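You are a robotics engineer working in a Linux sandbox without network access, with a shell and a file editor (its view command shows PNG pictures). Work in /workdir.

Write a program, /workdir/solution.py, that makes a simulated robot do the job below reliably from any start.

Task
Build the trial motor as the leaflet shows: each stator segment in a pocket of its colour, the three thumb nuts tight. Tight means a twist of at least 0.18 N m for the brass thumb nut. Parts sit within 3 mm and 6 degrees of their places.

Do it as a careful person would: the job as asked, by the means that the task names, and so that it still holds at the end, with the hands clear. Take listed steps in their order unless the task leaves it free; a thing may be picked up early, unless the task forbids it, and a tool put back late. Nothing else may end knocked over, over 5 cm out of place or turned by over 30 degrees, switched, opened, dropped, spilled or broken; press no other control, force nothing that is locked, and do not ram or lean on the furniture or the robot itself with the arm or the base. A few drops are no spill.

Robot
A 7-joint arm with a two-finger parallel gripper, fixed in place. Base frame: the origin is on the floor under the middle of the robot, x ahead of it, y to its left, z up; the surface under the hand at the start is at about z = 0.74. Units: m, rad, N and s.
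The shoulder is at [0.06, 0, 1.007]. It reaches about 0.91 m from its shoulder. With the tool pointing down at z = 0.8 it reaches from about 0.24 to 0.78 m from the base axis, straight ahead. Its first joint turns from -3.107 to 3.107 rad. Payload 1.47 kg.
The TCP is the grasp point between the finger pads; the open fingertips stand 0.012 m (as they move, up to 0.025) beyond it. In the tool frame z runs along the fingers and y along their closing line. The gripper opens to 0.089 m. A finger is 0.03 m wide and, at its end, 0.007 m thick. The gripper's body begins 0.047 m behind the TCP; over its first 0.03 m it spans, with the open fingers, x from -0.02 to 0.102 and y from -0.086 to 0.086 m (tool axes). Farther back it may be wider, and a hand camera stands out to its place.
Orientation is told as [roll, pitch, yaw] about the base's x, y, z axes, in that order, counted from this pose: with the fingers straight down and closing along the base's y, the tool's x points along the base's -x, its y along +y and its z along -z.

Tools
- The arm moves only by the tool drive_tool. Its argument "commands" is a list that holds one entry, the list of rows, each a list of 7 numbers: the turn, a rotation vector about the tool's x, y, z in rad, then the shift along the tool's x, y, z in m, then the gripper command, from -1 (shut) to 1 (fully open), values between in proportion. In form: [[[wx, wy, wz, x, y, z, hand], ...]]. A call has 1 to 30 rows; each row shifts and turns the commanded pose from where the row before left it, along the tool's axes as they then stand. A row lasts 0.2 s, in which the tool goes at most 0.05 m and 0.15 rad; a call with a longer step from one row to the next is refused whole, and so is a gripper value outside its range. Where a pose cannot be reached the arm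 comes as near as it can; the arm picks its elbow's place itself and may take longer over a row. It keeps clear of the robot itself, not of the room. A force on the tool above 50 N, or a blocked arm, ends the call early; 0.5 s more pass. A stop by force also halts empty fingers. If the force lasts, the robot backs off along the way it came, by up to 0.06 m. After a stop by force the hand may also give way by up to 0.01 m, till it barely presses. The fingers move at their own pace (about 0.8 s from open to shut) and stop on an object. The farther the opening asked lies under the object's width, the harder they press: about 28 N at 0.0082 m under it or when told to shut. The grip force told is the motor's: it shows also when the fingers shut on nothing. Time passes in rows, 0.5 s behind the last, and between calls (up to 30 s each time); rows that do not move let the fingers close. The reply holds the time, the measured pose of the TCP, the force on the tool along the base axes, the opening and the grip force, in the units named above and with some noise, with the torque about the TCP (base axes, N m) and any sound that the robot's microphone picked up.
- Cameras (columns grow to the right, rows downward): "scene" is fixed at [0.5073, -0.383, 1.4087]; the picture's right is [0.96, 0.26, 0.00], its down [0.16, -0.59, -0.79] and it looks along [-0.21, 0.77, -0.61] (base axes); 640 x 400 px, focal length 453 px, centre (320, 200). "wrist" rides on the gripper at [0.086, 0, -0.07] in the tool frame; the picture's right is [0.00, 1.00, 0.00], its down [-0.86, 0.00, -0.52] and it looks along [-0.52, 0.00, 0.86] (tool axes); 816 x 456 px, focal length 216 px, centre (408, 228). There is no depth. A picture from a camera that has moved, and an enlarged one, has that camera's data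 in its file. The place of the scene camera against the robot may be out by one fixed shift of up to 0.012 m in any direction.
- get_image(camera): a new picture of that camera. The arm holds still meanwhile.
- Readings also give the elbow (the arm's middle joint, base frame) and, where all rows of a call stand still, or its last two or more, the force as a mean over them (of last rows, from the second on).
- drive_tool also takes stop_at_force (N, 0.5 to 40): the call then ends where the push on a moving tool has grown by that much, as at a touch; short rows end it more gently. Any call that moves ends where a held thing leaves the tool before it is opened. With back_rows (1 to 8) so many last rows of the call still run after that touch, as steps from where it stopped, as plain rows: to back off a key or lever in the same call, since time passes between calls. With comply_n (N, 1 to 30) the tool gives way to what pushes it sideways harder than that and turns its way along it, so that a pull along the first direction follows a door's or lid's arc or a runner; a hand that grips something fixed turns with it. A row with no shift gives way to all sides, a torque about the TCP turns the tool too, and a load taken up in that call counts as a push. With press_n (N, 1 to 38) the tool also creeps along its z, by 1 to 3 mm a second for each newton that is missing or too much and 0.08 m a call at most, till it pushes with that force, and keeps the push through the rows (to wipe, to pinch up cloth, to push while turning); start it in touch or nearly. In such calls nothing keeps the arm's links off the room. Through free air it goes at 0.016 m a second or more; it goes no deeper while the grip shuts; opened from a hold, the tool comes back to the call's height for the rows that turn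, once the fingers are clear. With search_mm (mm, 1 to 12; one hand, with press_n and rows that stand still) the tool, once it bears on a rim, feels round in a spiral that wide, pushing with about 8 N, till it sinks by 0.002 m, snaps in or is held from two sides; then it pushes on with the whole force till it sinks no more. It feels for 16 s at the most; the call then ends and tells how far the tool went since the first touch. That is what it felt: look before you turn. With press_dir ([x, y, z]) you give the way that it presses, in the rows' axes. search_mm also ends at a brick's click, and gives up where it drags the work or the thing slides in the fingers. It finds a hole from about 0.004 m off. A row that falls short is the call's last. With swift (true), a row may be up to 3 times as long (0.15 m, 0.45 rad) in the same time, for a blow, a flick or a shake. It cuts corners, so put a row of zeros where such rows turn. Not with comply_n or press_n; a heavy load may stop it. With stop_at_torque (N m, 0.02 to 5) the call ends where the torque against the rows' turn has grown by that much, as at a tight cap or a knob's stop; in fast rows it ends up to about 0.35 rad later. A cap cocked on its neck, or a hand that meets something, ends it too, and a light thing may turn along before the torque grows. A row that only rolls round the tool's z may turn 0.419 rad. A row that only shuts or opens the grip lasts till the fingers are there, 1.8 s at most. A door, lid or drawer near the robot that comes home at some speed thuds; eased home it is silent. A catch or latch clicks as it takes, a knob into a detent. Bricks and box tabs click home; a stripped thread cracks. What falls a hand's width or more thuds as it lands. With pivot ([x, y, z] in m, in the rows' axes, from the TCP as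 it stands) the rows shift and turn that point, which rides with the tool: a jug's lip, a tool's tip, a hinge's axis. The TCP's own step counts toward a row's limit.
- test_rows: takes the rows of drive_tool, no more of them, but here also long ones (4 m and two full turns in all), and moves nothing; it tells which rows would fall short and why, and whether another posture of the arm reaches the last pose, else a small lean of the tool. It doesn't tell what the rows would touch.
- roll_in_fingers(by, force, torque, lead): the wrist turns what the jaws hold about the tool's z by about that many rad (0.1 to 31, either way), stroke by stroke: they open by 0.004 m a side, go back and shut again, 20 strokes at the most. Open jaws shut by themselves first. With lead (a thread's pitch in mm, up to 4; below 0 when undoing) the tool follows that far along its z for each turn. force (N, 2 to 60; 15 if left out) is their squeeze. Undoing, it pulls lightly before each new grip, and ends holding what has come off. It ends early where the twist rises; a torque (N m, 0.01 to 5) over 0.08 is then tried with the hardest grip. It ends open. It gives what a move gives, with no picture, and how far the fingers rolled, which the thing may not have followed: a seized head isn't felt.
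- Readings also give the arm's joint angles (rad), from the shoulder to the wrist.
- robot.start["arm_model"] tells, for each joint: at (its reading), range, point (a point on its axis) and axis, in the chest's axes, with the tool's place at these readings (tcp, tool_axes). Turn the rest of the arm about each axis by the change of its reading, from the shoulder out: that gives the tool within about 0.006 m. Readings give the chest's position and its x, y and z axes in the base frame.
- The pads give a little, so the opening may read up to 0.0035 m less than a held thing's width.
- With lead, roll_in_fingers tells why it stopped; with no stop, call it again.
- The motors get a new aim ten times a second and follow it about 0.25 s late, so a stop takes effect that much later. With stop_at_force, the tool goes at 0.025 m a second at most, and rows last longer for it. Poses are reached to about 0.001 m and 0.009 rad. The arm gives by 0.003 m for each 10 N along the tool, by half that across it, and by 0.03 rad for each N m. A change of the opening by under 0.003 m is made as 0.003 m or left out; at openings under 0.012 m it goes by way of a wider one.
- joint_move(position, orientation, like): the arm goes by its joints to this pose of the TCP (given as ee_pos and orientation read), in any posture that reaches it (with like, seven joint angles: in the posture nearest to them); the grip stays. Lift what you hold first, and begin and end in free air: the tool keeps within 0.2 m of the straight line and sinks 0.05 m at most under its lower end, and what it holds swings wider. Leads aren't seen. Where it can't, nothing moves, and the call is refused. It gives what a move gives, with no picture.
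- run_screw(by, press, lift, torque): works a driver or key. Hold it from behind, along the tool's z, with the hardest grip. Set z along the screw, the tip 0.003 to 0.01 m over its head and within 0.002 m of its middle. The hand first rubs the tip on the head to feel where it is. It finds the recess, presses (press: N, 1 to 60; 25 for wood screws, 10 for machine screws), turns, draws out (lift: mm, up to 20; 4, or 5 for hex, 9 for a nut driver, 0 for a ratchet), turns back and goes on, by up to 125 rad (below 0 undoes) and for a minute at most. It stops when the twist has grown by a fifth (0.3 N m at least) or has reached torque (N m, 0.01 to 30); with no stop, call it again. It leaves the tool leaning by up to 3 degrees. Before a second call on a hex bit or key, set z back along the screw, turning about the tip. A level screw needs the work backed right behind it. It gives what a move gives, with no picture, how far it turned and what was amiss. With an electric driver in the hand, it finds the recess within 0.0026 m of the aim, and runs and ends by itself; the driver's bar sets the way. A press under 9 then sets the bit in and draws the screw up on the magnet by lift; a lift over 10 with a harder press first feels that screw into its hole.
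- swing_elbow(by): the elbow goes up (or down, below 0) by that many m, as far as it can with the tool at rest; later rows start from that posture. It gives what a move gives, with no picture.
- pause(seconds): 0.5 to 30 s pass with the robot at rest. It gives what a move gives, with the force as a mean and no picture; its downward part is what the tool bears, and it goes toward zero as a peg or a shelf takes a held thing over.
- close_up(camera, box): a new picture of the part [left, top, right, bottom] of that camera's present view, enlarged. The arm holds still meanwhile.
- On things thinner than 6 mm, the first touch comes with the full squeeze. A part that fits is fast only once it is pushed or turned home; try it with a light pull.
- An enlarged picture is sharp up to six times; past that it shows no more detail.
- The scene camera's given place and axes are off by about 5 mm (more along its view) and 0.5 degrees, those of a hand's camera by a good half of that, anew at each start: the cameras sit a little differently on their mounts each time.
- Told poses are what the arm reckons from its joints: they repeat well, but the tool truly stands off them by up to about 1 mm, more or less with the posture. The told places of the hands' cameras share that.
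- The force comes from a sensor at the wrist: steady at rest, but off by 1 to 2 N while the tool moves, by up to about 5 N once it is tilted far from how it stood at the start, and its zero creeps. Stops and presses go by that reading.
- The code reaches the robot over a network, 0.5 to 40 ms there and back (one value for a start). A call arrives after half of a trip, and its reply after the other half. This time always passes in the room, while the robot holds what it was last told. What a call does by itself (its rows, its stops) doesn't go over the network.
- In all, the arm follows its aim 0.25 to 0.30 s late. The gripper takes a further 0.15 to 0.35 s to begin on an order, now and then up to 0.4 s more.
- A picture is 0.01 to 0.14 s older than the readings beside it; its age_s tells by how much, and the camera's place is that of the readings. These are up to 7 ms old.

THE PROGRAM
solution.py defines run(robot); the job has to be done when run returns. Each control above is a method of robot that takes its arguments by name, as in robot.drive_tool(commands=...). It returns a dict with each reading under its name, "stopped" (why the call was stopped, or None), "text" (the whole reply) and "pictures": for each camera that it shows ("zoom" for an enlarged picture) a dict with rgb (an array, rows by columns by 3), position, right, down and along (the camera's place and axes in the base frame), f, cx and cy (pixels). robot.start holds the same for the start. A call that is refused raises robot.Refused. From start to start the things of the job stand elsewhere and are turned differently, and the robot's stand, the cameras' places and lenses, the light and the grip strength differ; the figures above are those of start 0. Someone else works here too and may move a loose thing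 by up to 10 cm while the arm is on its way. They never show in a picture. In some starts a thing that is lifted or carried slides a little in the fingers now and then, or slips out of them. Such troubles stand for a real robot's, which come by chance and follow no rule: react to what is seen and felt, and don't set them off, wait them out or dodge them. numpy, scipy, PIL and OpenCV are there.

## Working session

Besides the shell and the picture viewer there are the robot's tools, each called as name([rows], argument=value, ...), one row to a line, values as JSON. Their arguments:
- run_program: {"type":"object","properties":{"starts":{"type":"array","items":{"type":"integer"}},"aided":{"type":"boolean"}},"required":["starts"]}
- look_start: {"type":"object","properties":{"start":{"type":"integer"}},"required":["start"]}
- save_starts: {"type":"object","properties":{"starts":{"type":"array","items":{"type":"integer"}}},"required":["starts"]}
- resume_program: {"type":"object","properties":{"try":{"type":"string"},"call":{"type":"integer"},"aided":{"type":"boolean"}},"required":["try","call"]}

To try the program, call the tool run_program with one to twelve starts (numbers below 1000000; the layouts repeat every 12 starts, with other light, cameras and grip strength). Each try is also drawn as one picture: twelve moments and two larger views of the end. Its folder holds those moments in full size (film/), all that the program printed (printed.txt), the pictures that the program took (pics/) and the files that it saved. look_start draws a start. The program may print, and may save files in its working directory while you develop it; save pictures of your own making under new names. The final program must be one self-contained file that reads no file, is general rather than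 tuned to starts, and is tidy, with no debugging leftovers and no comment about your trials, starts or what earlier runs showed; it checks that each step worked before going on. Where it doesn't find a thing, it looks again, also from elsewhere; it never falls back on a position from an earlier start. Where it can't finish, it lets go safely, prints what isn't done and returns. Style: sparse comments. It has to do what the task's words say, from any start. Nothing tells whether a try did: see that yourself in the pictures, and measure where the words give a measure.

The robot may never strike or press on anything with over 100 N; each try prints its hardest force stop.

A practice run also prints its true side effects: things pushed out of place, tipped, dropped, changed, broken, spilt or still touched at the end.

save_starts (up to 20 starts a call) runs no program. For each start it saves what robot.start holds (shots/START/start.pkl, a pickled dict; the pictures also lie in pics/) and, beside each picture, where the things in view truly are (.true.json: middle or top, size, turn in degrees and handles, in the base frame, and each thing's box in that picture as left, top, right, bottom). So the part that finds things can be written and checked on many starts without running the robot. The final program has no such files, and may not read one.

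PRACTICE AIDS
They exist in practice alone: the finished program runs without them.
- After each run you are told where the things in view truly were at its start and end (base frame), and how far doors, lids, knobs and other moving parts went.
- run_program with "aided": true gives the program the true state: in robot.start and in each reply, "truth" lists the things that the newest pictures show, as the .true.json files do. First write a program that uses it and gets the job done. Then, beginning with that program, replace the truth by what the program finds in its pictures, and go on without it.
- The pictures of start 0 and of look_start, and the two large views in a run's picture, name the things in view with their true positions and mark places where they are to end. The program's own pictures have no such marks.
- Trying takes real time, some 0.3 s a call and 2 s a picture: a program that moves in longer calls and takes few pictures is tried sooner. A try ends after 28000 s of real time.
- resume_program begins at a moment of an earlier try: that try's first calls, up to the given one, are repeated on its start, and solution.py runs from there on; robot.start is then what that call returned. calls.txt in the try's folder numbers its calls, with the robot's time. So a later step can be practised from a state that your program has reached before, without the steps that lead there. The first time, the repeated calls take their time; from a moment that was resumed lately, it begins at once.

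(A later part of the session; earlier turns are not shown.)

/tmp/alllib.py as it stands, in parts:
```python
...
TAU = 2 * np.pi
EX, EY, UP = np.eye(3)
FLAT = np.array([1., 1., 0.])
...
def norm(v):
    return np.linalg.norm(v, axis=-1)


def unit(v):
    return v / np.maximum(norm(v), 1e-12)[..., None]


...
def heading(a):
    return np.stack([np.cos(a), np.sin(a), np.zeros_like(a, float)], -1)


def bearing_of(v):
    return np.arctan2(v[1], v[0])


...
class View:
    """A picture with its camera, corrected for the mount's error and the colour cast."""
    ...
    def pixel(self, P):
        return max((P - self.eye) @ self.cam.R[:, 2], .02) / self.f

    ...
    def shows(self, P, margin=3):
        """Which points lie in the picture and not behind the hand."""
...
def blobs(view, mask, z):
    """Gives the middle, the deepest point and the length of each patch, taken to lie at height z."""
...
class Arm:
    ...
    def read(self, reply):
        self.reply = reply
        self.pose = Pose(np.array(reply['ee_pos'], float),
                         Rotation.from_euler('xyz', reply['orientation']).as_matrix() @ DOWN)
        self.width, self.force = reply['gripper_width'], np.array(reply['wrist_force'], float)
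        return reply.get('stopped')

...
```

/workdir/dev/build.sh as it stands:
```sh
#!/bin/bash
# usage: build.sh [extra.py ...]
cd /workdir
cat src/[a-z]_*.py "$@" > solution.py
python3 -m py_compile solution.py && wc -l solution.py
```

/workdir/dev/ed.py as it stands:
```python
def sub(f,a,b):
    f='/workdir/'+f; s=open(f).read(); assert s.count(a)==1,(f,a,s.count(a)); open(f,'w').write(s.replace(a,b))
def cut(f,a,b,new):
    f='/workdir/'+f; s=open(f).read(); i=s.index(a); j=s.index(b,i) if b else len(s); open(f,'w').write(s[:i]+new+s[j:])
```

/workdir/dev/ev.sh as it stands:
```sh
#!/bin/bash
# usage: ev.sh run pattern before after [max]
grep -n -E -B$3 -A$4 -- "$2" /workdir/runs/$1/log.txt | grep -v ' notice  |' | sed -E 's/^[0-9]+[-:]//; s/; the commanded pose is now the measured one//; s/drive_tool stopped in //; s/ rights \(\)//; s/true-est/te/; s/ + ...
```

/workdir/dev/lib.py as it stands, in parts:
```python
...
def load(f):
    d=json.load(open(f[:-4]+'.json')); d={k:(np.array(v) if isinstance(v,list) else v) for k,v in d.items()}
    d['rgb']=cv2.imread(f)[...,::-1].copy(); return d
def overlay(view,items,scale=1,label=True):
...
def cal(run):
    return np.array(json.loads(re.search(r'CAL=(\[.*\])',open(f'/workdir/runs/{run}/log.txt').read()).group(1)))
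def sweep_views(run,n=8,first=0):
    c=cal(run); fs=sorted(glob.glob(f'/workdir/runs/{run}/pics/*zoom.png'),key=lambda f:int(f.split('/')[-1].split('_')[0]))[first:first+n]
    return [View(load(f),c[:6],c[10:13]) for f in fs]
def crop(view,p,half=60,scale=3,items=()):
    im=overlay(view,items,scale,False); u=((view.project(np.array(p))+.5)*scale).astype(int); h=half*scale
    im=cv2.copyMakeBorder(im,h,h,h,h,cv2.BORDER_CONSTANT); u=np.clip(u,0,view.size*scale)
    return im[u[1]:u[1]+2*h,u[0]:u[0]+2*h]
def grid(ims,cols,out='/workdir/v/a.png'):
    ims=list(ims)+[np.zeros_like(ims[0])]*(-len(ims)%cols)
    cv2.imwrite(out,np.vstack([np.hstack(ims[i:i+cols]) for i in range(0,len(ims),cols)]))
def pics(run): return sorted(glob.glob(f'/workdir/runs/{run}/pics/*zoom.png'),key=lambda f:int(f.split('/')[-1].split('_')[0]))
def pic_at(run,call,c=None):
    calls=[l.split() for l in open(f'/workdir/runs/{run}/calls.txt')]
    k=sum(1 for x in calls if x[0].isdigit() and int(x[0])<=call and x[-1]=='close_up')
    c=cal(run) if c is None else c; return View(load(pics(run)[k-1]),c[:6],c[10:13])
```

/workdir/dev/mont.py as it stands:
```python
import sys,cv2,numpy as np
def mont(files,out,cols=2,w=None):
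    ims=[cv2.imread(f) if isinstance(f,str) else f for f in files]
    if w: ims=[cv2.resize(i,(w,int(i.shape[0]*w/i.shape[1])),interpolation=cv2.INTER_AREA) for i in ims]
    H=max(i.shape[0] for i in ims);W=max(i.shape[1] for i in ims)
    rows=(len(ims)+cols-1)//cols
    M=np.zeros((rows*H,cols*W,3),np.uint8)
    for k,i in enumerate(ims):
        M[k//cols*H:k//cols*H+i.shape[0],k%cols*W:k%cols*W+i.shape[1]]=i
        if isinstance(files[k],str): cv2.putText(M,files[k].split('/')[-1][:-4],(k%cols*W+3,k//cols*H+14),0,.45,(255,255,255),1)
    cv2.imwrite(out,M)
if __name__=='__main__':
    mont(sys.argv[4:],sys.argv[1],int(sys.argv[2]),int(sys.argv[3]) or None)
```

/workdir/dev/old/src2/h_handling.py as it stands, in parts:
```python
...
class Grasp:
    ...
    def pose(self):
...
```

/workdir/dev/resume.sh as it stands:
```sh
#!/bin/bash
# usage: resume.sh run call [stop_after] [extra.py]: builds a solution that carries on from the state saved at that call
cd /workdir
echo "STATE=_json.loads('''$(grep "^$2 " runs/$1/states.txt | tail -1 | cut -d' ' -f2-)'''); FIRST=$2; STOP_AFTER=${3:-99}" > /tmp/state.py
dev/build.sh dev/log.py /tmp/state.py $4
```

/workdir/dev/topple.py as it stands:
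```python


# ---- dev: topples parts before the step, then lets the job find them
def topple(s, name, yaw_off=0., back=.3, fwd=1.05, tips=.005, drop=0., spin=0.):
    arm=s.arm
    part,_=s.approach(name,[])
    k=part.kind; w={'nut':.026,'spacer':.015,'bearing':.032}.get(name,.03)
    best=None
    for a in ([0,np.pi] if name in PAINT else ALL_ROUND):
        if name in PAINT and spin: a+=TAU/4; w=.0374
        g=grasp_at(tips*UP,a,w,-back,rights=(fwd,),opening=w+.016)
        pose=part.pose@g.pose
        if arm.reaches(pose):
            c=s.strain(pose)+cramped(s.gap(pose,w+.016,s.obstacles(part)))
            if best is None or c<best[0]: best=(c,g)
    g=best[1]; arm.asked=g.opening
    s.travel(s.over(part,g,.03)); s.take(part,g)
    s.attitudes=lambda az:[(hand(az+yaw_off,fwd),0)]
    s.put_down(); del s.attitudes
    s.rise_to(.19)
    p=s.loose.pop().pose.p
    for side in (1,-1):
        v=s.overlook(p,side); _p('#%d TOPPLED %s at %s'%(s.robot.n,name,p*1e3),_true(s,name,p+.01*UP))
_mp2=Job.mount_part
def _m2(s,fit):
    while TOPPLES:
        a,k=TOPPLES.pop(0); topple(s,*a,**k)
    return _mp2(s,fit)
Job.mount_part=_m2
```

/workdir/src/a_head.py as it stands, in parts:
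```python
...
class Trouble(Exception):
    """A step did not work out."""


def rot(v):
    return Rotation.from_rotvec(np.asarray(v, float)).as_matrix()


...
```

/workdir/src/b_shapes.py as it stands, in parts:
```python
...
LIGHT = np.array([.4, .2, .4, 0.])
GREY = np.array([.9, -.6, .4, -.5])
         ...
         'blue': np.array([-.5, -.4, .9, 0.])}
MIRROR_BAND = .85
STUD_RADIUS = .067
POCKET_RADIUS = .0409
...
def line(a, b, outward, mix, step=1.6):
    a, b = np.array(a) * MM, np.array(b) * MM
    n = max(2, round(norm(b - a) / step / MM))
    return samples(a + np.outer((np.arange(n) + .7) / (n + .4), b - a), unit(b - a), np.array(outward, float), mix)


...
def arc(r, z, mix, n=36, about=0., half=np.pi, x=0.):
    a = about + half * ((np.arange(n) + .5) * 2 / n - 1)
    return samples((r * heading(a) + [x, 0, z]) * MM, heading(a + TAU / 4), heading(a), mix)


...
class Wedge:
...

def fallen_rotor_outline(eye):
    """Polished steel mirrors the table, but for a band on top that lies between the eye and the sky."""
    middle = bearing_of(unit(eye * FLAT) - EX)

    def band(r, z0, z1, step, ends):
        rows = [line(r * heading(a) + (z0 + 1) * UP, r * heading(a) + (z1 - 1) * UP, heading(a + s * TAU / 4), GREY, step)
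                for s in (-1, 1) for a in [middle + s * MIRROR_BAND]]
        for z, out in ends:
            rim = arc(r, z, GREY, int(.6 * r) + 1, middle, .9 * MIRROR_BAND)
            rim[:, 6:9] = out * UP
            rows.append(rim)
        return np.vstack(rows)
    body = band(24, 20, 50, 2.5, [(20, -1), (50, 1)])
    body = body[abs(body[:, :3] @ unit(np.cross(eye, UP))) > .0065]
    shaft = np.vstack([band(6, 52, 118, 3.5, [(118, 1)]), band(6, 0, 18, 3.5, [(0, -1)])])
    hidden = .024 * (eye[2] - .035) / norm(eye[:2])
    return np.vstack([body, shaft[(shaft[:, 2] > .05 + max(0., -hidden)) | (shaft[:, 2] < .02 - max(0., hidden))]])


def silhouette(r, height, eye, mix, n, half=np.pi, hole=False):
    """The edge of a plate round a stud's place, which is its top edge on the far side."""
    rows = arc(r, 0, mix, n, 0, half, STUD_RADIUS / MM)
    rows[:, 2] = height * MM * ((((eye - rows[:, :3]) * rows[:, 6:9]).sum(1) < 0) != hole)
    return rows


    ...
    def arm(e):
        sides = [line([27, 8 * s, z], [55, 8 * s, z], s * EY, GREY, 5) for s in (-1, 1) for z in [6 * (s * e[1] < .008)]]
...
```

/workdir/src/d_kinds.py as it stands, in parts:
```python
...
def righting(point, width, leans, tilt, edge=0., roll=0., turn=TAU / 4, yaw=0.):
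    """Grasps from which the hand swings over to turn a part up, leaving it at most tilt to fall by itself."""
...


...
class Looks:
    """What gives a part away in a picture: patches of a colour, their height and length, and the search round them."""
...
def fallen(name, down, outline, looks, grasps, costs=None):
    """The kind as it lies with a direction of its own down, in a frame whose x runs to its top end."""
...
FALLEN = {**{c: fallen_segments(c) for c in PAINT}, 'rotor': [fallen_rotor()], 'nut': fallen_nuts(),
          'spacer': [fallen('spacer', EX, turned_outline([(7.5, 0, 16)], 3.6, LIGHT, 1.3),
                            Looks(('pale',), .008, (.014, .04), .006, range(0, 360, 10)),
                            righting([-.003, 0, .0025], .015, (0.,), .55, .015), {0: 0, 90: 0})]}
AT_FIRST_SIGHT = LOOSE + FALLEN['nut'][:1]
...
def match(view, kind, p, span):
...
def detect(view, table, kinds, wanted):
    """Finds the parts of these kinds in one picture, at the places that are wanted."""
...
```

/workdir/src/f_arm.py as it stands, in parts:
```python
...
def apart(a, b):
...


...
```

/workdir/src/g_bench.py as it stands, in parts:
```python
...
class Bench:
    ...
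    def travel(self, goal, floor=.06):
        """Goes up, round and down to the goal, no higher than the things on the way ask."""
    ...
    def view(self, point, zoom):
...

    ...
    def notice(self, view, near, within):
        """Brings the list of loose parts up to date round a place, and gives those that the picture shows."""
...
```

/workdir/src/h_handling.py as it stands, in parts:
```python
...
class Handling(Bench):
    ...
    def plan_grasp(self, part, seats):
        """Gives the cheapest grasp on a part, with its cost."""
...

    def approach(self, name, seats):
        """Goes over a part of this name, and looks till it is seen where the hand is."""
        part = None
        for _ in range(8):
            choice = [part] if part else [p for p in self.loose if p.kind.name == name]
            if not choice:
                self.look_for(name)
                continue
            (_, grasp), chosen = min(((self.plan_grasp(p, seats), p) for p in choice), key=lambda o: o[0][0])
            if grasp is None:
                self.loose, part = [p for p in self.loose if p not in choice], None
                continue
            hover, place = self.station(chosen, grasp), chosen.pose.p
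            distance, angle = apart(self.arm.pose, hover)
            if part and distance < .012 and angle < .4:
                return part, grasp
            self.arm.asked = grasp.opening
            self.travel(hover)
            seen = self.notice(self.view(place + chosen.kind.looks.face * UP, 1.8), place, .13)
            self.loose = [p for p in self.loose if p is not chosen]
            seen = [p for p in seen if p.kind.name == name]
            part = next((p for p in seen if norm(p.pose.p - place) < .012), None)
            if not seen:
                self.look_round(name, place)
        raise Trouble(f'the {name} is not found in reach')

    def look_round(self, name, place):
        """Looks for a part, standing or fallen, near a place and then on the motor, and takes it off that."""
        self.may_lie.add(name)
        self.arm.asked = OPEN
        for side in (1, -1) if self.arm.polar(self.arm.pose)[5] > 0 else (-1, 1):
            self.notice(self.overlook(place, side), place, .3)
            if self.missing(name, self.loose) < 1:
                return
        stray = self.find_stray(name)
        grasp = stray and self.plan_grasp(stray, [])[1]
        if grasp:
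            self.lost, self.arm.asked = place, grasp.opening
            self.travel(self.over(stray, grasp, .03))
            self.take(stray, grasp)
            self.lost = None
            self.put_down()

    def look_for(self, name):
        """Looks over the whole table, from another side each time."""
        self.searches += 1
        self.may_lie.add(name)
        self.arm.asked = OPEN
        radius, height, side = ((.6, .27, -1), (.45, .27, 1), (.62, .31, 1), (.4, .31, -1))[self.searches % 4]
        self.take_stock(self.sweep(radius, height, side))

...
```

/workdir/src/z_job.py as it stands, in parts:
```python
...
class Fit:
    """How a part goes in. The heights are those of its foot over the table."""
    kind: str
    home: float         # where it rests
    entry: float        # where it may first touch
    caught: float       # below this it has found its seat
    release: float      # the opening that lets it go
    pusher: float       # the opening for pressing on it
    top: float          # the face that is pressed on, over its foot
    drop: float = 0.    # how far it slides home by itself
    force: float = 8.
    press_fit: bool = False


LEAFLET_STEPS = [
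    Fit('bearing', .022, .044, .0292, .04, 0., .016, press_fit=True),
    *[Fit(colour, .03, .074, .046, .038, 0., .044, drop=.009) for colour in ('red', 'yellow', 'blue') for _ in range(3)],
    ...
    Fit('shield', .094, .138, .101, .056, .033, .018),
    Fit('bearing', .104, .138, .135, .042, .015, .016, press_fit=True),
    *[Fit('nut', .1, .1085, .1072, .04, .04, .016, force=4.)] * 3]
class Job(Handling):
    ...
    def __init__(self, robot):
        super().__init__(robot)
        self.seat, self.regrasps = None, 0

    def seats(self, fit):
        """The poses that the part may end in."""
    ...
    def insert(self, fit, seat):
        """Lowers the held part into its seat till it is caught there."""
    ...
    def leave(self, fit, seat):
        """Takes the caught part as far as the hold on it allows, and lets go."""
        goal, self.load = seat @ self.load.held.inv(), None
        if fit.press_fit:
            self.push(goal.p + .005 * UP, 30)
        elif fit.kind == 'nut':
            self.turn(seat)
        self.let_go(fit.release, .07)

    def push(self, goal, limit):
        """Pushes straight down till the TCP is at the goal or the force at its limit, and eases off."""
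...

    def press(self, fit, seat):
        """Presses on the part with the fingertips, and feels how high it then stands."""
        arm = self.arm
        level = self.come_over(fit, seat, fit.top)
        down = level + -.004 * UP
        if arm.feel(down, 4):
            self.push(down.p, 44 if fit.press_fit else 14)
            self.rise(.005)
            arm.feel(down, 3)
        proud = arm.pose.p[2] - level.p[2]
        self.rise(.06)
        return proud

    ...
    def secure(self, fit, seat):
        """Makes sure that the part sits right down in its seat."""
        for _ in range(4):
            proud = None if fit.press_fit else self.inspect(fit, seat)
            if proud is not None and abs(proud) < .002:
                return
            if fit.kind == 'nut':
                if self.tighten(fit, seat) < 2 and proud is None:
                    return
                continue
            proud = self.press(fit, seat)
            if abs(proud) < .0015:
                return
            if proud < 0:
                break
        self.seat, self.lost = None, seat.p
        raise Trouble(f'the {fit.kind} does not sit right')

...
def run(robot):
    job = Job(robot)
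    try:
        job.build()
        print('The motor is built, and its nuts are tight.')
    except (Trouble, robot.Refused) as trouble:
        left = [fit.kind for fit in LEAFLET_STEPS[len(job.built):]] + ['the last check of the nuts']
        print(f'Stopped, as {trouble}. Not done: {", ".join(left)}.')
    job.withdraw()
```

```bash
cd /workdir; dev/ev.sh 025_start0 '.' 0 0 84 | cut -c1-150; ls runs/025_start0/pics | head -4; head -3 runs/025_start0/calls.txt; sed -n 286,292p runs/025_start0/calls.txt | cut -c1-80
```

```text
#291 t456 notice nut92(584,149) nut87(514,150) spa100(615,98) | 8
#291 t456 approach spa100(615,98) lean 0.00 tw -1.3 cost 0.0 open 31 suits 0 
#298 t468 take w14.9 F[-0.2 0.3 0. ] q[-0.1 0.1 -0. ]
#303 t478 put_down spa100(575,51) q[ 0.3 0.1 -0.2]
 joint_move #306 [ 0. 0. 0.1 1.8 -0. 1.3 -0. ]
#308 TOPPLED spacer at [575.3 51.5 739.8] 
#311 TOPPLED spacer at [575.3 51.5 739.8] 
#313 t500 notice nut88(515,150) nut84(585,149) spa100(421,97) spa100(462,161) | 7
#313 t500 approach spa100(462,161) lean 0.00 tw -1.8 cost 0.0 open 31 suits 0 te [0.2 0.7 0.2] yaw 165.0 tilt 0
#319 t512 take w14.9 F[-0.1 0.1 0.1] q[ 0.2 -0.1 0.1]
#327 t526 put_down spa100(458,184) q[ 0.2 -1.5 2.7]
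#330 TOPPLED spacer at [458.5 184.9 739.8] te [-10.5 5.1 -2.8] yaw 59.0 tilt 90
#333 TOPPLED spacer at [458.5 184.9 739.8] te [-10.5 5.1 -2.8] yaw 59.0 tilt 90
#335 t543 notice nut94(584,149) nut83(515,150) | 6
#335 t543 approach nut94(584,149) lean 0.00 tw -1.6 cost 0.0 open 42 suits 0 
#341 t554 take w26.4 F[-0.1 0.2 -0.5] q[-0.6 0.4 -0.3]
#346 t565 put_down nut100(575,51) q[ 0.3 0. -0.2]
 joint_move #349 [ 0. 0. 0.1 1.8 -0. 1.3 -0. ]
#351 TOPPLED nut at [575.7 51.8 739.8] 
#354 TOPPLED nut at [575.7 51.8 739.8] 
#356 t586 notice nut95(515,150) nut81(578,58) spa100(421,96) | 6
#356 t586 approach nut95(515,150) lean 0.00 tw -1.6 cost 0.0 open 42 suits 0 
#361 t598 take w26.0 F[ 0. 0.2 -0.9] q[ 0. -0. 0.]
#365 t609 put_down nut100(526,151) q[ 0.3 1.4 -2.6]
#369 TOPPLED nut at [526.3 151.4 739.8] 
#372 TOPPLED nut at [526.3 151.4 739.8] 
 joint_move #374 [-0.1 0.1 0.3 1.8 -0. 1.3 -1.7]
#376 t635 notice bea98(236,366) | 5
#376 t635 approach bea98(236,366) lean 0.60 tw 0.3 cost 1.2 open 48 suits 0 te [0.4 0.2 0.2] yaw 118.0 tilt 0
 joint_move #378 [ 1.1 -0.3 0. 2.1 0. 1.3 0.4]
#384 t654 take w31.2 F[ 0.1 0. -0.8] q[-0. -0.9 -1.5]
#391 t669 put_down bea100(152,534) q[ 1. -3. 2.6]
 joint_move #394 [ 1.3 0.1 0.1 1.7 -0. 1.3 0. ]
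#396 TOPPLED bearing at [152.4 534.8 739.8] te [ -3.4 -11.8 5.2] yaw -9.0 tilt 90
#399 TOPPLED bearing at [152.4 534.8 739.8] te [ -3.4 -11.8 5.2] yaw -9.0 tilt 90
#399 ---- spacer
#401 t694 notice spa100(421,97) | 4
#401 t694 approach spa100(421,97) lean 0.00 tw -1.7 cost 0.0 open 31 suits 1 
#405 t699 take w14.9 F[-0.1 0.1 -0.6] q[-0.2 0. -1.7]
#407 t703 measure_load 0.33 0.43 d[-0.2 -0.4 -0.1] r[-0. 0. -0.] w14.9 
#409 t708 foot 78.9 F[-0.2 0.3 -0.4]
#412 t711 inspect spacer 0.83 high 0.3 
#414 ---- spacer
 joint_move #418 [ 1.6 -0.1 0.1 2. 0. 1.3 1.6]
 joint_move #430 [ 0.1 -0.1 0. 2. 0. 1.3 1.6]
#434 t743 take_stock 6 shi83(498,378) nut83(566,-30) nut/1/78(514,144) nut90(578,59) spa/0/89(448,190) spa/0/84(565,34) sta72(607,262) leaflet [398.5 
#437 t757 notice nut/1/70(514,144) spa/0/79(448,190) | 6
#437 t757 approach spa/0/79(448,190) lean 0.00 tw -2.1 cost 0.0 open 31 suits 0 rights (1.05,) te [-0. -0.6 -0. ] yaw 59.0 tilt 90
#443 t765 take w14.0 F[ 0. 0.1 -0.5] q[ 0.2 -0.1 -2.1]
#449 t779 put_down spa100(504,242) q[ 0.4 0.1 -0.3]
 joint_move #451 [ 0.4 0.1 0.1 1.8 -0. 1.3 0. ]
#453 t788 notice nut/1/65(513,138) spa100(501,241) | 6
#453 t788 approach spa100(501,241) lean 0.00 tw -0.1 cost 0.0 open 31 suits 1 te [0.5 0.3 0.1] yaw 4.0 tilt 0
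#460 t797 take w14.4 F[-0.2 0.3 -0.2] q[ 0. -0. -0.1]
#462 t800 measure_load 0.93 d[ 0.1 -0.2 -0.2] r[-0. 0. 0.] w14.4 te [ 0.2 -0.1 -0.5] yaw 30.0 tilt 0
#464 t805 foot 78.6 F[ 0.1 0.3 -0.2]
#467 t808 inspect spacer 0.83 high 0.8 te [ 0.4 0.2 -0.5] yaw 31.0 tilt 0
#470 ---- spacer
#472 t820 notice nut/1/86(514,145) nut74(578,59) nut72(566,-30) spa/0/100(565,34) | 5
#472 t820 approach spa/0/100(565,34) lean 0.96 tw -1.4 cost 1.9 open 32 suits 0 
#477 t828 take w15.9 F[-0.6 -0.1 -0.4] q[-0.2 1.2 -2.5]
#481 t838 put_down spa/0/100(595,165) q[-0.8 2.9 -2.6]
 joint_move #483 [ 0.3 0.1 -0. 1.7 0. 1.3 0. ]
#485 t850 notice nut/1/85(513,144) spa/0/88(595,164) | 5
#485 t850 approach spa/0/88(595,164) lean 0.00 tw 1.5 cost 0.0 open 31 suits 0 rights (1.05,) 
#490 t857 take w14.0 F[-0.3 0. -0.1] q[-0.2 0.1 1.5]
#495 t870 put_down spa100(574,131) q[-0.2 -0.1 0.2]
 joint_move #497 [ 0.2 0.1 0. 1.7 -0. 1.3 -0. ]
#499 t878 notice nut79(577,58) spa100(571,130) | 5
#499 t878 approach spa100(571,130) lean 0.00 tw -0.1 cost 0.0 open 31 suits 1 
#505 t886 take w14.0 F[-0.3 -0.2 0. ] q[ 0. -0. -0.1]
#507 t891 measure_load 0.93 d[-0.2 0. -0.2] r[0. 0. 0.] w14.0 
#512 t898 foot 78.8 F[-2.9 -1.2 1.3]
#515 t901 inspect spacer 0.88 high 0.3 
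#519 ---- shield
#521 t910 notice shi80(498,377) | 4
#521 t910 approach shi80(498,377) lean 0.00 tw 1.2 cost 0.0 open 60 suits 1 te [-8.6 6. -0.1] yaw 25.0 tilt 0
#528 t918 take w43.6 F[-0.1 0.5 -1.6] q[ 0.2 -0.1 1.3]
#530 t922 measure_load 0.88 d[ 0.1 -0.2 -0. ] r[-0.1 -0.1 0.4] w43.6 te [-9.8 -3. -0.1] yaw 75.0 tilt 0
#532 t928 foot 94.6 F[-0.4 -0.3 0.5]
#535 t931 inspect shield 0.71 high -0.3 te [-9.4 -2.1 -0.5] yaw 75.0 tilt 0
#538 ---- bearing
 joint_move #541 [ 1.7 0.1 0.1 1.6 -0. 1.4 1.6]
 joint_move #552 [ 0.2 0.1 -0. 1.6 0. 1.4 1.6]
1002_zoom.json
1002_zoom.png
1004_zoom.json
1004_zoom.png
1 1.4 s drive_tool
2 7.1 s drive_tool
3 7.1 s close_up
286 449.3 s drive_tool
287 449.3 s close_up
288 451.1 s drive_tool
289 451.1 s close_up
290 456.0 s drive_tool
291 456.0 s close_up
292 460.6 s drive_tool
```

```bash
cd /workdir/dev; python3 - <<'EOF'
s=open('lib.py').read()
s=s.replace("""    k=sum(1 for x in calls if x[0].isdigit() and int(x[0])<=call and x[-1]=='close_up')
    c=cal(run) if c is None else c; return View(load(pics(run)[k-1]),c[:6],c[10:13])""","""    k=sum(1 for x in calls if x[0].isdigit() and int(x[0])>call and x[-1]=='close_up')
    c=cal(run) if c is None else c; return View(load(pics(run)[-k-1]),c[:6],c[10:13])""")
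open('lib.py','w').write(s)
EOF
cat > t11.py <<'EOF'
from lib import *
c=cal('023_start0'); ims=[]; p=np.array([.149,.523,.74])
calls=[int(l.split()[0]) for l in open('/workdir/runs/025_start0/calls.txt') if l.split()[-1]=='close_up' and 394<int(l.split()[0])<700]
for k in calls:
    v=pic_at('025_start0',k,c)
    if v.shows((p+.016*UP)[None],30)[0] and len(ims)<11:
        print(k,end=' '); ims.append(cv2.resize(crop(v,p+.016*UP,int(.032/v.pixel(p)),6),(240,240),interpolation=cv2.INTER_AREA))
v=pic_at('025_start0',407,c); ims.append(cv2.resize(overlay(v,[])[100:350,283:533],(240,240)))
grid(ims,4)
EOF
python3 t11.py
```

```text
396 399 420 462 467 470 507 515 519 530 535 
```

View /workdir/v/a.png

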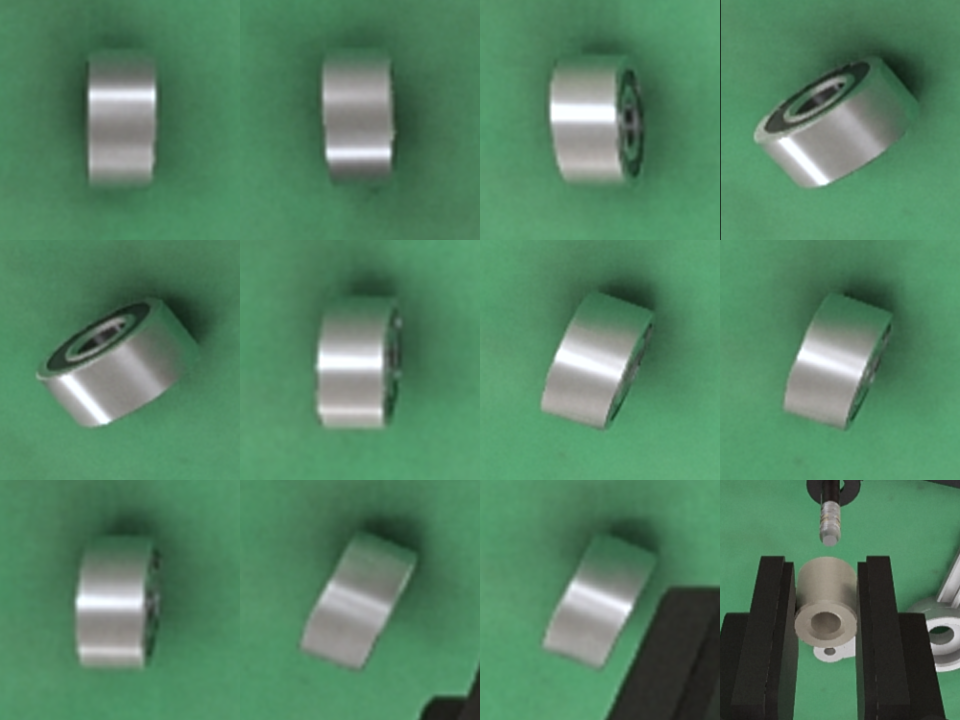

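```bash
cd /workdir/dev; cat > /tmp/e.py <<'EOF'
import sys; sys.path.insert(0,'/workdir/dev')
from ed import *
B,D,F,G,H,Z=('src/'+f for f in ('b_shapes.py','d_kinds.py','f_arm.py','g_bench.py','h_handling.py','z_job.py'))
cut(B,'def fallen_rotor_outline','def silhouette','''def mirror_band(eye, r, z0, z1, step, ends, half=.85):
    """A lying drum of polished steel mirrors the table, but for a band that lies between the eye and the sky."""
    middle = bearing_of(unit(eye * FLAT) - EX)
    rows = [line(r * heading(a) + (z0 + 1) * UP, r * heading(a) + (z1 - 1) * UP, heading(a + s * TAU / 4), GREY, step)
            for s in (-1, 1) for a in [middle + s * half]]
    for z, out in ends:
        rows.append(arc(r, z, GREY, int(1.5 * r / step) + 1, middle, .9 * half))
        rows[-1][:, 6:9] = out * UP
    return np.vstack(rows)


def fallen_rotor_outline(eye):
    body = mirror_band(eye, 24, 20, 50, 2.5, [(20, -1), (50, 1)])
    body = body[abs(body[:, :3] @ unit(np.cross(eye, UP))) > .0065]
    shaft = np.vstack([mirror_band(eye, 6, 52, 118, 3, [(118, 1)]), mirror_band(eye, 6, 0, 18, 3, [(0, -1)])])
    hidden = .024 * (eye[2] - .035) / norm(eye[:2])
    return np.vstack([body, shaft[(shaft[:, 2] > .05 + max(0., -hidden)) | (shaft[:, 2] < .02 - max(0., hidden))]])


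def fallen_bearing_outline(eye):
    rows = [mirror_band(eye, 16, .3, 15.7, 1, [(.3, -1), (15.7, 1)], HALF)]
    rows[0] = rows[0][(rows[0][:, 8] != 0) | (np.arange(len(rows[0])) % 3 == 0)]
    if abs(eye[2] - .008) > .4 * norm(eye):
        rows.append(arc(13.1, 16 * (eye[2] > 0), -LIGHT, 24))
    return np.vstack(rows)


HALF = .95


''')
sub(B,"MIRROR_BAND = .85\n","")
sub(D,"""          'spacer': [fallen""","""          'bearing': [fallen('bearing', EX, fallen_bearing_outline, Looks(('pale',), .028, (.014, .045), .008, range(0, 180, 6)),
                             righting([-.001, 0, .0125], .032, (.4, .25), .4, .007), {0: 0, 90: 0})],
          'spacer': [fallen""")
EOF
python3 /tmp/e.py; cat > t11.py <<'EOF'
from lib import *
import lib
c=cal('023_start0'); ims=[]; p=np.array([.149,.523,.74])
vs=[pic_at('025_start0',k,c) for k in (396,399,420,462,467,470,507,515,519,530,535)]
K=FALLEN['bearing'][0]
for lib.HALF in (.85,.95,1.05):
  out=[];ims=[]
  for v in vs:
    f=detect(v,.74,[K],lambda q:True); 
    good=[x for x in f if norm(x.pose.p-p)<.02]; bad=[x for x in f if x not in good]
    b=max(good,key=lambda x:x.score) if good else match(v,K,p,.008)
    out.append('%s%.2f(%.0f,%.0f,%.0f)%s'%('' if good else '!',b.score,*(b.pose.p-p)[:2]*1e3,np.degrees(b.pose.yaw),' F%.2f'%max(x.score for x in bad) if bad else ''))
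    ims.append(cv2.resize(crop(v,p+.016*UP,int(.032/v.pixel(p)),6,[b]),(240,240),interpolation=cv2.INTER_AREA))
  print(lib.HALF,' '.join(out))
for run in ('023_start0','023_start5','023_start8'):
    print([[ '%.2f(%.0f,%.0f)'%(x.score,*x.pose.p[:2]*1e3) for x in detect(v,.74,[K],lambda q:True)] for v in sweep_views(run)])
EOF
python3 t11.py
```

```text
0.85 0.93(-1,0,81) 0.81(-0,-0,82) F0.66 0.93(-1,0,81) 0.66(3,0,83) 0.75(1,-0,83) 0.90(1,-0,80) 0.92(-1,0,81) 0.95(-1,0,81) 0.92(-2,0,82) 0.97(-1,0,80) F0.69 0.95(-0,0,81)
0.95 1.00(-0,0,81) 0.78(-1,0,81) F0.68 1.00(-0,0,80) 0.73(1,0,82) 0.93(-0,0,81) F0.66 0.98(-1,0,81) 0.93(-0,0,81) 0.95(-1,0,81) 0.97(-1,0,81) 0.93(-0,0,80) F0.66 0.95(0,-0,81)
1.05 0.93(1,0,81) 0.81(-1,0,80) F0.63 0.92(-1,0,82) 0.66(4,1,80) 0.80(0,-0,82) F0.63 0.93(-1,-0,81) 0.90(-0,0,81) 0.95(-0,0,81) 0.95(-0,-0,81) 0.92(3,-0,80) F0.68 0.95(0,-0,81)
[[], [], [], [], [], [], [], []]
[[], [], [], [], [], [], [], []]
[[], [], [], [], [], [], [], []]
```

```bash
cd /workdir/dev; cat > /tmp/e.py <<'EOF'
import sys; sys.path.insert(0,'/workdir/dev')
from ed import *
A,B,D,F,G,H,Z=('src/'+f for f in ('a_head.py','b_shapes.py','d_kinds.py','f_arm.py','g_bench.py','h_handling.py','z_job.py'))
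cut(B,'def fallen_bearing_outline','def silhouette','''def fallen_bearing_outline(eye):
    seal = [arc(13.1, 16 * (eye[2] > 0), -LIGHT, 16)] if abs(eye[2] - .008) > .4 * norm(eye) else []
    return np.vstack([mirror_band(eye, 16, .3, 15.7, 3, [(.3, -1), (15.7, 1)], .95)] + seal)


''')
sub(B,"int(1.5 * r / step) + 1","int(r) // 3 * 2 + 1")
sub(B,"mirror_band(eye, 6, 52, 118, 3, [(118, 1)]), mirror_band(eye, 6, 0, 18, 3, [(0, -1)])","mirror_band(eye, 6, 52, 118, 3.5, [(118, 1)]), mirror_band(eye, 6, 0, 18, 3.5, [(0, -1)])")
sub(D,"range(0, 180, 6)),","range(0, 180, 6), .68),")
sub(D,"righting([-.001, 0, .0125], .032, (.4, .25), .4, .007), {0: 0, 90: 0})],","[g for a in (0, np.pi) for g in righting([0, 0, .0125], .032, (.4, .25), .4, .007, yaw=a)], {0: 0, 90: 0})],")
sub(D,"""Looks(('pale',), .008, (.014, .04), .006, range(0, 360, 10)),
                            righting([-.003, 0, .0025], .015, (0.,), .55, .015), {0: 0, 90: 0})]}""","""Looks(('pale',), .008, (.014, .04), .006, range(0, 180, 10)),
                            [g for s in (-1, 1) for g in righting([-.003 * s, 0, .0025], .015, (0.,), .55, .015, yaw=np.arccos(s))],
                            {0: 0, 90: 0})]}""")
sub(A,'''    """A step did not work out."""
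''','''    """A step did not work out."""


class Missing(Exception):
    """A part is nowhere to be seen."""
''')
sub(H,"        self.searches += 1\n","        self.searches += 1\n        if self.searches > 8:\n            raise Missing(f'no {name} part is found')\n")
sub(Z,"self.seat, self.regrasps = None, 0\n\n    def check_nuts","self.seat, self.regrasps, self.searches = None, 0, 0\n\n    def check_nuts")
sub(Z,"    except (Trouble, robot.Refused) as trouble:\n        left","    except (Trouble, Missing, robot.Refused) as trouble:\n        left")
EOF
python3 /tmp/e.py; sed -i 's/for lib.HALF in (.85,.95,1.05)/for lib.HALF in (.95,)/' t11.py; python3 t11.py | head -1; grep -n "def righting" -A5 ../src/d_kinds.py
```

```text
0.95 0.93(-0,0,81) 0.73(-1,0,81) 1.00(-0,0,80) !0.63(-0,0,80) 0.90(-0,0,81) 1.00(-1,0,81) 0.90(-0,0,81) 0.90(-1,0,81) 0.97(-1,0,81) 0.87(-0,0,80) 0.93(0,-0,81)
86:def righting(point, width, leans, tilt, edge=0., roll=0., turn=TAU / 4, yaw=0.):
87-    """Grasps from which the hand swings over to turn a part up, leaving it at most tilt to fall by itself."""
88-    return [grasp_at(np.array(point), yaw, width, -lean, edge, roll,
89-                     rights=tuple(a for a in (1.05, .92, .8) if -.05 < turn - lean - a < tilt)) for lean in leans]
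90-
91-
```

```bash
cd /workdir; cat dev/topple.py > /tmp/x.py; echo "TOPPLES=[(('nut',),dict(back=.42,tips=.009)),(('nut',),dict(back=.42,tips=.009,yaw_off=.7)),(('bearing',),dict(back=.35,tips=.007))]" >> /tmp/x.py; dev/resume.sh 023_start0 361 99 /tmp/x.py
```

```text
1935 solution.py
```

resume_program(try="023_start0", call=361, aided=true)

```text
start 0: the program ran to its end; ended at 1725 s after 360 calls; force stops 0; side effects: none; picture: runs/026_start0/film.png
truly, at the start (base frame, m): trial motor housing middle [0.308, 0.449, 0.794], turned -45.0 degrees; red stator segment middle [0.45, 0.518, 0.762], turned -33.0 degrees; yellow stator segment middle [0.125, 0.451, 0.762], turned -56.0 degrees; blue stator segment middle [0.125, 0.668, 0.762], turned -125.0 degrees; red stator segment middle [0.214, 0.609, 0.762], turned -87.0 degrees; yellow stator segment middle [0.214, 0.704, 0.762], turned -6.0 degrees; blue stator segment middle [-0.052, 0.567, 0.762], turned -65.0 degrees; red stator segment middle [0.091, 0.533, 0.762], turned 35.0 degrees; yellow stator segment middle [0.347, 0.639, 0.762], turned -59.0 degrees; blue stator segment middle [0.052, 0.685, 0.762], turned -120.0 degrees; motor bearing middle [0.02, 0.504, 0.748], turned 162.0 degrees; motor bearing middle [0.237, 0.367, 0.748], turned 118.0 degrees; magnet rotor middle [0.629, 0.214, 0.799], turned 55.0 degrees; terminal ring middle [0.337, 0.265, 0.749], turned 153.0 degrees; three-armed end shield middle [0.506, 0.388, 0.749], turned 25.0 degrees; white spacer middle [0.463, 0.162, 0.748], turned 165.0 degrees
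truly, at the end (base frame, m): trial motor housing middle [0.308, 0.449, 0.794], turned -45.0 degrees; red stator segment middle [0.336, 0.478, 0.792], turned -45.0 degrees; yellow stator segment middle [0.341, 0.425, 0.792], turned -125.0 degrees; blue stator segment middle [0.29, 0.412, 0.792], turned 155.0 degrees; red stator segment middle [0.318, 0.41, 0.792], turned -165.0 degrees; yellow stator segment middle [0.271, 0.432, 0.792], turned 115.0 degrees; blue stator segment middle [0.349, 0.453, 0.792], turned -85.0 degrees; red stator segment middle [0.269, 0.459, 0.792], turned 75.0 degrees; yellow stator segment middle [0.311, 0.489, 0.792], turned -5.0 degrees; blue stator segment middle [0.284, 0.483, 0.792], turned 35.0 degrees; motor bearing middle [0.308, 0.449, 0.852], turned -45.0 degrees; magnet rotor middle [0.308, 0.449, 0.819], turned 87.0 degrees; terminal ring middle [0.299, 0.441, 0.822], turned -165.0 degrees; three-armed end shield middle [0.304, 0.462, 0.843], turned 75.0 degrees; white spacer middle [0.335, 0.51, 0.826], turned -157.0 degrees; white spacer middle [0.24, 0.443, 0.826], turned -58.0 degrees
Trying again, as the bearing is not found in reach.
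Trying again, as the bearing is not found in reach.
The motor is built, and its nuts are tight.
```

```bash
cd /workdir; sed -n '/TOPPLED bearing/,$p' runs/026_start0/log.txt | grep -v -E 'roll|joint_move' | sed -E 's/ rights \(\)//; s/true-est/te/; s/ +/ /g' | cut -c1-150 | head -70
```

```text
#426 TOPPLED bearing at [152.4 534.8 739.8] te [ -2.4 -10.8 6.2] yaw -9.0 tilt 90
#429 TOPPLED bearing at [152.4 534.8 739.8] te [ -2.4 -10.8 6.2] yaw -9.0 tilt 90
#429 ---- bearing
#445 t725 take_stock 4 bea/0/100(149,524) nut84(566,-30) nut/1/83(560,85) nut/1/89(526,141) sta100(608,262) leaflet [398.5 708.6 740.5]
#450 t740 notice | 4
#454 t749 notice bea/0/86(150,524) | 4
#456 t754 notice | 4
#458 t759 notice bea/0/86(150,524) | 4
#460 t764 notice | 4
#462 t769 notice bea/0/86(150,524) | 4
#464 t774 notice | 4
#466 t778 notice bea/0/86(149,524) | 4
#468 t784 notice | 4
#470 t789 notice bea/0/86(149,524) | 4
#472 t794 notice | 4
#474 t799 notice bea/0/86(151,524) | 4
#476 t804 notice | 4
#478 t809 notice bea/0/86(151,524) | 4
#478 t809 approach RAISES the bearing is not found in reach [200.8 515.3 939.5] w88.4
#478 ---- bearing
#480 t814 notice | 4
#482 t819 notice bea/0/86(150,524) | 4
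#484 t824 notice | 4
#486 t829 notice bea/0/83(149,524) | 4
#488 t834 notice | 4
#490 t839 notice bea/0/86(149,524) | 4
#492 t844 notice | 4
#494 t849 notice bea/0/83(148,524) | 4
#496 t854 notice | 4
#498 t859 notice bea/0/86(149,524) | 4
#500 t865 notice | 4
#502 t870 notice bea/0/86(149,524) | 4
#504 t875 notice | 4
#506 t880 notice bea/0/86(151,524) | 4
#508 t886 notice | 4
#510 t890 notice bea/0/83(149,524) | 4
#510 t890 approach RAISES the bearing is not found in reach [200.9 514.9 940. ] w88.4
#510 ---- bearing
#512 t896 notice | 4
#514 t900 notice bea/0/80(150,524) | 4
#516 t906 notice bea/0/70(149,524) | 4
#516 t906 approach bea/0/70(149,524) lean 0.25 tw -0.0 cost 0.0 open 48 suits 0 rights (1.05,) te [ 0.7 -0.7 0.3] yaw -9.0 tilt 90
#521 t914 take w30.8 F[ 0. 0. -0.9] q[ 0. -0. 0.]
#525 t924 put_down bea100(150,524) q[-0. -0. 0.]
#529 t932 notice bea91(150,527) | 4
#529 t932 approach bea91(150,527) lean 0.00 tw 0.1 cost 0.0 open 48 suits 1 te [ 0.6 -0.1 0.2] yaw -24.0 tilt 180
#533 t938 take w31.6 F[ 0. 0.5 -0.8] q[ 0. -0. 0.1]
#535 t942 measure_load 0.97 d[ 0.1 -0.2 -0.1] r[-0. -0. -0.] w31.6 te [0.3 0.9 0.1] yaw -40.0 tilt 180
#539 t947 foot 131.8 F[ 0.1 0.3 -0.4]
#556 t960 push left -0.3 w30.8
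 !! #578 drive_tool stopped in row 4: the held thing left the tool; the commanded pose is now the measured one
#578 t986 push left 3.7 w24.8
#581 t990 press proud -0.0
#583 ---- nut
#585 t1001 notice nut/1/94(560,85) nut93(565,-30) | 3
#585 t1001 approach nut93(565,-30) lean 0.00 tw 1.3 cost 0.0 open 42 suits 1 
#590 t1008 take w25.6 F[ 0.2 0.3 -0.4] q[-0.5 0.3 1.1]
#592 t1014 measure_load 0.84 d[-0.9 0.2 0.2] r[0. 0. 0.] w25.6 
#595 t1018 foot 106.0 F[-0.5 0.3 0.3]
#601 t1179 turn 36.3
#604 t1181 inspect nut 0.82 high -0.7 
#608 ---- nut
#611 t1198 notice nut/1/77(526,141) nut/1/74(560,85) | 2
#611 t1198 approach nut/1/77(526,141) lean 0.20 tw 2.4 cost 0.0 open 42 suits 0 rights (1.05,) 
#617 t1207 take w26.4 F[-0.3 0.2 -1. ] q[-0.1 0.4 2.1]
#625 t1223 put_down nut100(536,173) q[-1. 3. -2.6]
#629 t1233 notice nut93(533,173) nut/1/73(560,85) | 2
#629 t1233 approach nut93(533,173) lean 0.00 tw -0.1 cost 0.0 open 42 suits 1 
#633 t1239 take w26.4 F[ 0. 0.1 -0.6] q[ 0. -0. -0.1]
#635 t1243 measure_load 0.72 0.49 d[-0.3 0. 0.1] r[ 0. 0. -0.] w26.4 
```

```bash
cd /workdir/dev; cat > t11.py <<'EOF'
from lib import *
c=cal('023_start0'); ims=[]; p=np.array([.1495,.524,.74]); K=FALLEN['bearing'][0]
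for k in (450,454,516):
    v=pic_at('026_start0',k,c)
    b=match(v,K,p,.008); print(k,b.score,(b.pose.p-p)*1e3,[(np.round((m-p)*1e3),round(l*1e3)) for m,d,l in blobs(v,v.masks['pale'],.768) if norm(m-p)<.06])
    ims.append(cv2.resize(crop(v,p+.016*UP,int(.032/v.pixel(p)),4,[b]),(300,300),interpolation=cv2.INTER_AREA))
grid(ims,3)
EOF
python3 t11.py; cd ..; cat > /tmp/pf.py <<'EOF'
import re,sys,glob
for d in sorted(glob.glob('/workdir/runs/02[136]_start*')+sys.argv[1:]):
    try: L=open(d+'/log.txt').read().split('\n'); T=open(d+'/trace.txt').read().split('\n')
    except: continue
    tr={int(t.split()[0][1:]):t for t in T if t}
    for i,l in enumerate(L):
        m=re.match(r'#(\d+) t\d+ push left (\S+) w(3\d)',l)
        if m:
            n=int(m[1]); out=[]
            for k in range(n-1,n-22,-1):
                if k not in tr or 'drive 1 ' not in tr[k]: break
                v=re.findall(r'\[([^\]]*)\]',tr[k]); out.append('%.0f'%float(v[2].split()[2]))
            print(d[-11:],'z',re.findall(r'\[([^\]]*)\]',tr[n])[0].split()[2],'left',m[2],' '.join(out[::-1]))
EOF
python3 /tmp/pf.py
```

```text
450 0.5666666666666667 [-0.27  0.69  0.02] [(array([ 0.,  1., 28.]), 26), (array([ 3.,  9., 28.]), 8), (array([ 3., 13., 28.]), 8)]
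454 0.8666666666666667 [-0.07  0.53  0.01] [(array([ 1.,  0., 28.]), 27)]
516 0.6666666666666666 [-0.3   0.8   0.05] [(array([ 0.,  1., 28.]), 26), (array([ 2.,  9., 28.]), 10), (array([ 3., 13., 28.]), 7)]
/023_start0 z 797.1 left -0.2 7 14 18 17
/023_start0 z 877.3 left -1.6 6 14 17 15 23 22 28 28 28 27 27 21
023_start11 z 795. left -1.8 7 12 15 14
023_start11 z 878.1 left -1.0 3 11 16 18 19 19 19 19
/023_start3 z 795.5 left -2.1 9 16 12
/023_start3 z 878.6 left -1.1 6 14 16 18 16 18 18 18
/023_start5 z 795.2 left -1.8 11 15 0
/023_start5 z 879. left -0.5 4 10 14 14 14 14 14
/023_start6 z 797.1 left -0.5 6 10 13 14
/023_start8 z 797.6 left -0.2 7 14 17 16
/023_start8 z 878.4 left -0.6 7 14 15 19 20 26 25 26 26 26
/026_start0 z 883.3 left -0.3 6 11 13 17 18 18 23 28 28 28 28 28 28 28 27 27
```

View /workdir/v/a.png

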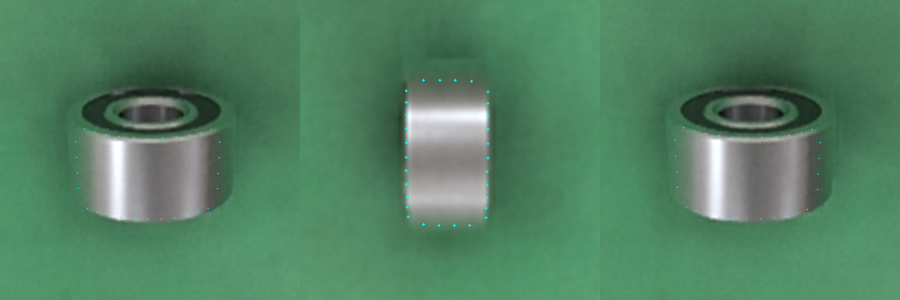

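```bash
cd /workdir/dev; cat > /tmp/e.py <<'EOF'
import sys; sys.path.insert(0,'/workdir/dev')
from ed import *
A,B,D,F,G,H,Z=('src/'+f for f in ('a_head.py','b_shapes.py','d_kinds.py','f_arm.py','g_bench.py','h_handling.py','z_job.py'))
sub(B,"abs(eye[2] - .008) > .4 * norm(eye) else","abs(eye[2] - .008) > .25 * norm(eye) else")
sub(D,"range(0, 180, 6), .68),","range(0, 180, 6)),")
cut(H,"    def approach(self","    def look_round",'''    def approach(self, name, seats):
        """Goes over a part of this name, and looks till it is seen where the hand is."""
        part, unclear = None, []
        for _ in range(8):
            choice = [part] if part else [p for p in self.loose if p.kind.name == name]
            if not choice:
                self.look_for(name)
                continue
            (_, grasp), chosen = min(((self.plan_grasp(p, seats), p) for p in choice), key=lambda o: o[0][0])
            if grasp is None:
                self.loose, part = [p for p in self.loose if p not in choice], None
                continue
            station, place = self.station(chosen, grasp), chosen.pose.p
            distance, angle = apart(self.arm.pose, station)
            if part and distance < .012 and angle < .4:
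                return part, grasp
            self.arm.asked = grasp.opening
            self.travel(station)
            seen = self.notice(self.view(place + chosen.kind.looks.face * UP, 1.8), place, .13)
            if chosen in self.loose and any(norm(place - p) < .008 for p in unclear):
                return chosen, grasp
            self.loose = [p for p in self.loose if p is not chosen]
            seen = [p for p in seen if p.kind.name == name]
            part = next((p for p in seen if norm(p.pose.p - place) < .012), None)
            if not seen:
                unclear.append(place)
                self.look_round(name, place)
        raise Trouble(f'the {name} is not found in reach')

''')
sub(Z,"    force: float = 8.\n    press_fit: bool = False\n","""    force: float = 8.   # the push that sets it in
    firm: float = 14.   # the push that brings it home

    @property
    def press_fit(self):
        return self.firm > 20
""")
sub(Z,"0., .016, press_fit=True)","0., .016, firm=44.)")
sub(Z,".015, .016, press_fit=True)",".015, .016, firm=35.)")
sub(Z,"self.push(goal.p + .005 * UP, 30)","self.push(goal.p + .005 * UP, 35)")
sub(Z,"def press(self, fit, seat):","def press(self, fit, seat, force):")
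sub(Z,"self.push(down.p, 44 if fit.press_fit else 14)","self.push(down.p, force)")
sub(Z,"        for _ in range(4):\n            proud = None","        for harder in (0, 5, 10, 10):\n            proud = None")
sub(Z,"proud = self.press(fit, seat)","proud = self.press(fit, seat, min(44, fit.firm + harder))")
EOF
python3 /tmp/e.py; python3 t11.py; cd ..;  cat dev/topple.py > /tmp/x.py; echo "TOPPLES=[(('red',),dict(back=.45,tips=.02)),(('red',),dict(back=.45,tips=.02,spin=1)),(('red',),dict(back=.45,tips=.02,spin=1,yaw_off=-.6)),(('yellow',),dict(back=.45,tips=.02,spin=1,yaw_off=.6)),(('yellow',),dict(back=.45,tips=.02,yaw_off=.5))]" >> /tmp/x.py; dev/resume.sh 023_start0 73 7 /tmp/x.py
```

```text
450 0.45652173913043476 [0.31 0.02 0.02] [(array([ 0.,  1., 28.]), 26), (array([ 3.,  9., 28.]), 8), (array([ 3., 13., 28.]), 8)]
454 0.8666666666666667 [-0.07  0.53  0.01] [(array([ 1.,  0., 28.]), 27)]
516 0.6304347826086957 [ 0.03  0.12 -0.01] [(array([ 0.,  1., 28.]), 26), (array([ 2.,  9., 28.]), 10), (array([ 3., 13., 28.]), 7)]
1942 solution.py
```

resume_program(try="023_start0", call=73, aided=true)

```text
start 0: the program crashed; ended at 291 s after 69 calls; force stops 0; side effects: none; picture: runs/027_start0/film.png
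truly, at the start (base frame, m): trial motor housing middle [0.308, 0.449, 0.794], turned -45.0 degrees; red stator segment middle [0.45, 0.518, 0.762], turned -33.0 degrees; yellow stator segment middle [0.125, 0.451, 0.762], turned -56.0 degrees; blue stator segment middle [0.125, 0.668, 0.762], turned -125.0 degrees; red stator segment middle [0.214, 0.609, 0.762], turned -87.0 degrees; yellow stator segment middle [0.214, 0.704, 0.762], turned -6.0 degrees; blue stator segment middle [-0.052, 0.567, 0.762], turned -65.0 degrees; red stator segment middle [0.091, 0.533, 0.762], turned 35.0 degrees; yellow stator segment middle [0.347, 0.639, 0.762], turned -59.0 degrees; blue stator segment middle [0.052, 0.685, 0.762], turned -120.0 degrees; motor bearing middle [0.02, 0.504, 0.748], turned 162.0 degrees; motor bearing middle [0.237, 0.367, 0.748], turned 118.0 degrees; magnet rotor middle [0.629, 0.214, 0.799], turned 55.0 degrees; terminal ring middle [0.337, 0.265, 0.749], turned 153.0 degrees; three-armed end shield middle [0.506, 0.388, 0.749], turned 25.0 degrees; white spacer middle [0.463, 0.162, 0.748], turned 165.0 degrees
truly, at the end (base frame, m): trial motor housing middle [0.308, 0.449, 0.794], turned -45.0 degrees; red stator segment middle [0.485, 0.231, 0.752], turned -61.0 degrees; yellow stator segment middle [0.125, 0.451, 0.762], turned -56.0 degrees; blue stator segment middle [0.125, 0.668, 0.762], turned -125.0 degrees; red stator segment middle [0.071, 0.559, 0.755], turned 144.0 degrees; yellow stator segment middle [0.214, 0.704, 0.762], turned -6.0 degrees; blue stator segment middle [-0.052, 0.567, 0.762], turned -65.0 degrees; red stator segment middle [0.019, 0.508, 0.755], turned 4.0 degrees; yellow stator segment middle [0.347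, 0.639, 0.762], turned -59.0 degrees; blue stator segment middle [0.052, 0.685, 0.762], turned -120.0 degrees; motor bearing middle [0.308, 0.449, 0.77], turned 145.0 degrees; motor bearing middle [0.237, 0.367, 0.748], turned 118.0 degrees; magnet rotor middle [0.629, 0.214, 0.799], turned 55.0 degrees; terminal ring middle [0.337, 0.265, 0.749], turned 153.0 degrees; three-armed end shield middle [0.506, 0.388, 0.749], turned 25.0 degrees; white spacer middle [0.463, 0.162, 0.748], turned 165.0 degrees
Trying again, as the arm was stopped: the arm fell short.
Traceback (most recent call last):
  File "solution.py", line 1909, in run
    try: _run(r)
         ~~~~^^^
  File "solution.py", line 1810, in run
    job.build()
    ~~~~~~~~~^^
  File "solution.py", line 1793, in build
    self.persist(self.mount_part, fit)
    ~~~~~~~~~~~~^^^^^^^^^^^^^^^^^^^^^^
  File "solution.py", line 1785, in persist
    return step(fit)
  File "solution.py", line 1939, in _m2
    a,k=TOPPLES.pop(0); topple(s,*a,**k)
                        ~~~~~~^^^^^^^^^^
  File "solution.py", line 1928, in topple
    g=best[1]; arm.asked=g.opening
      ~~~~^^^
TypeError: 'NoneType' object is not subscriptable
```

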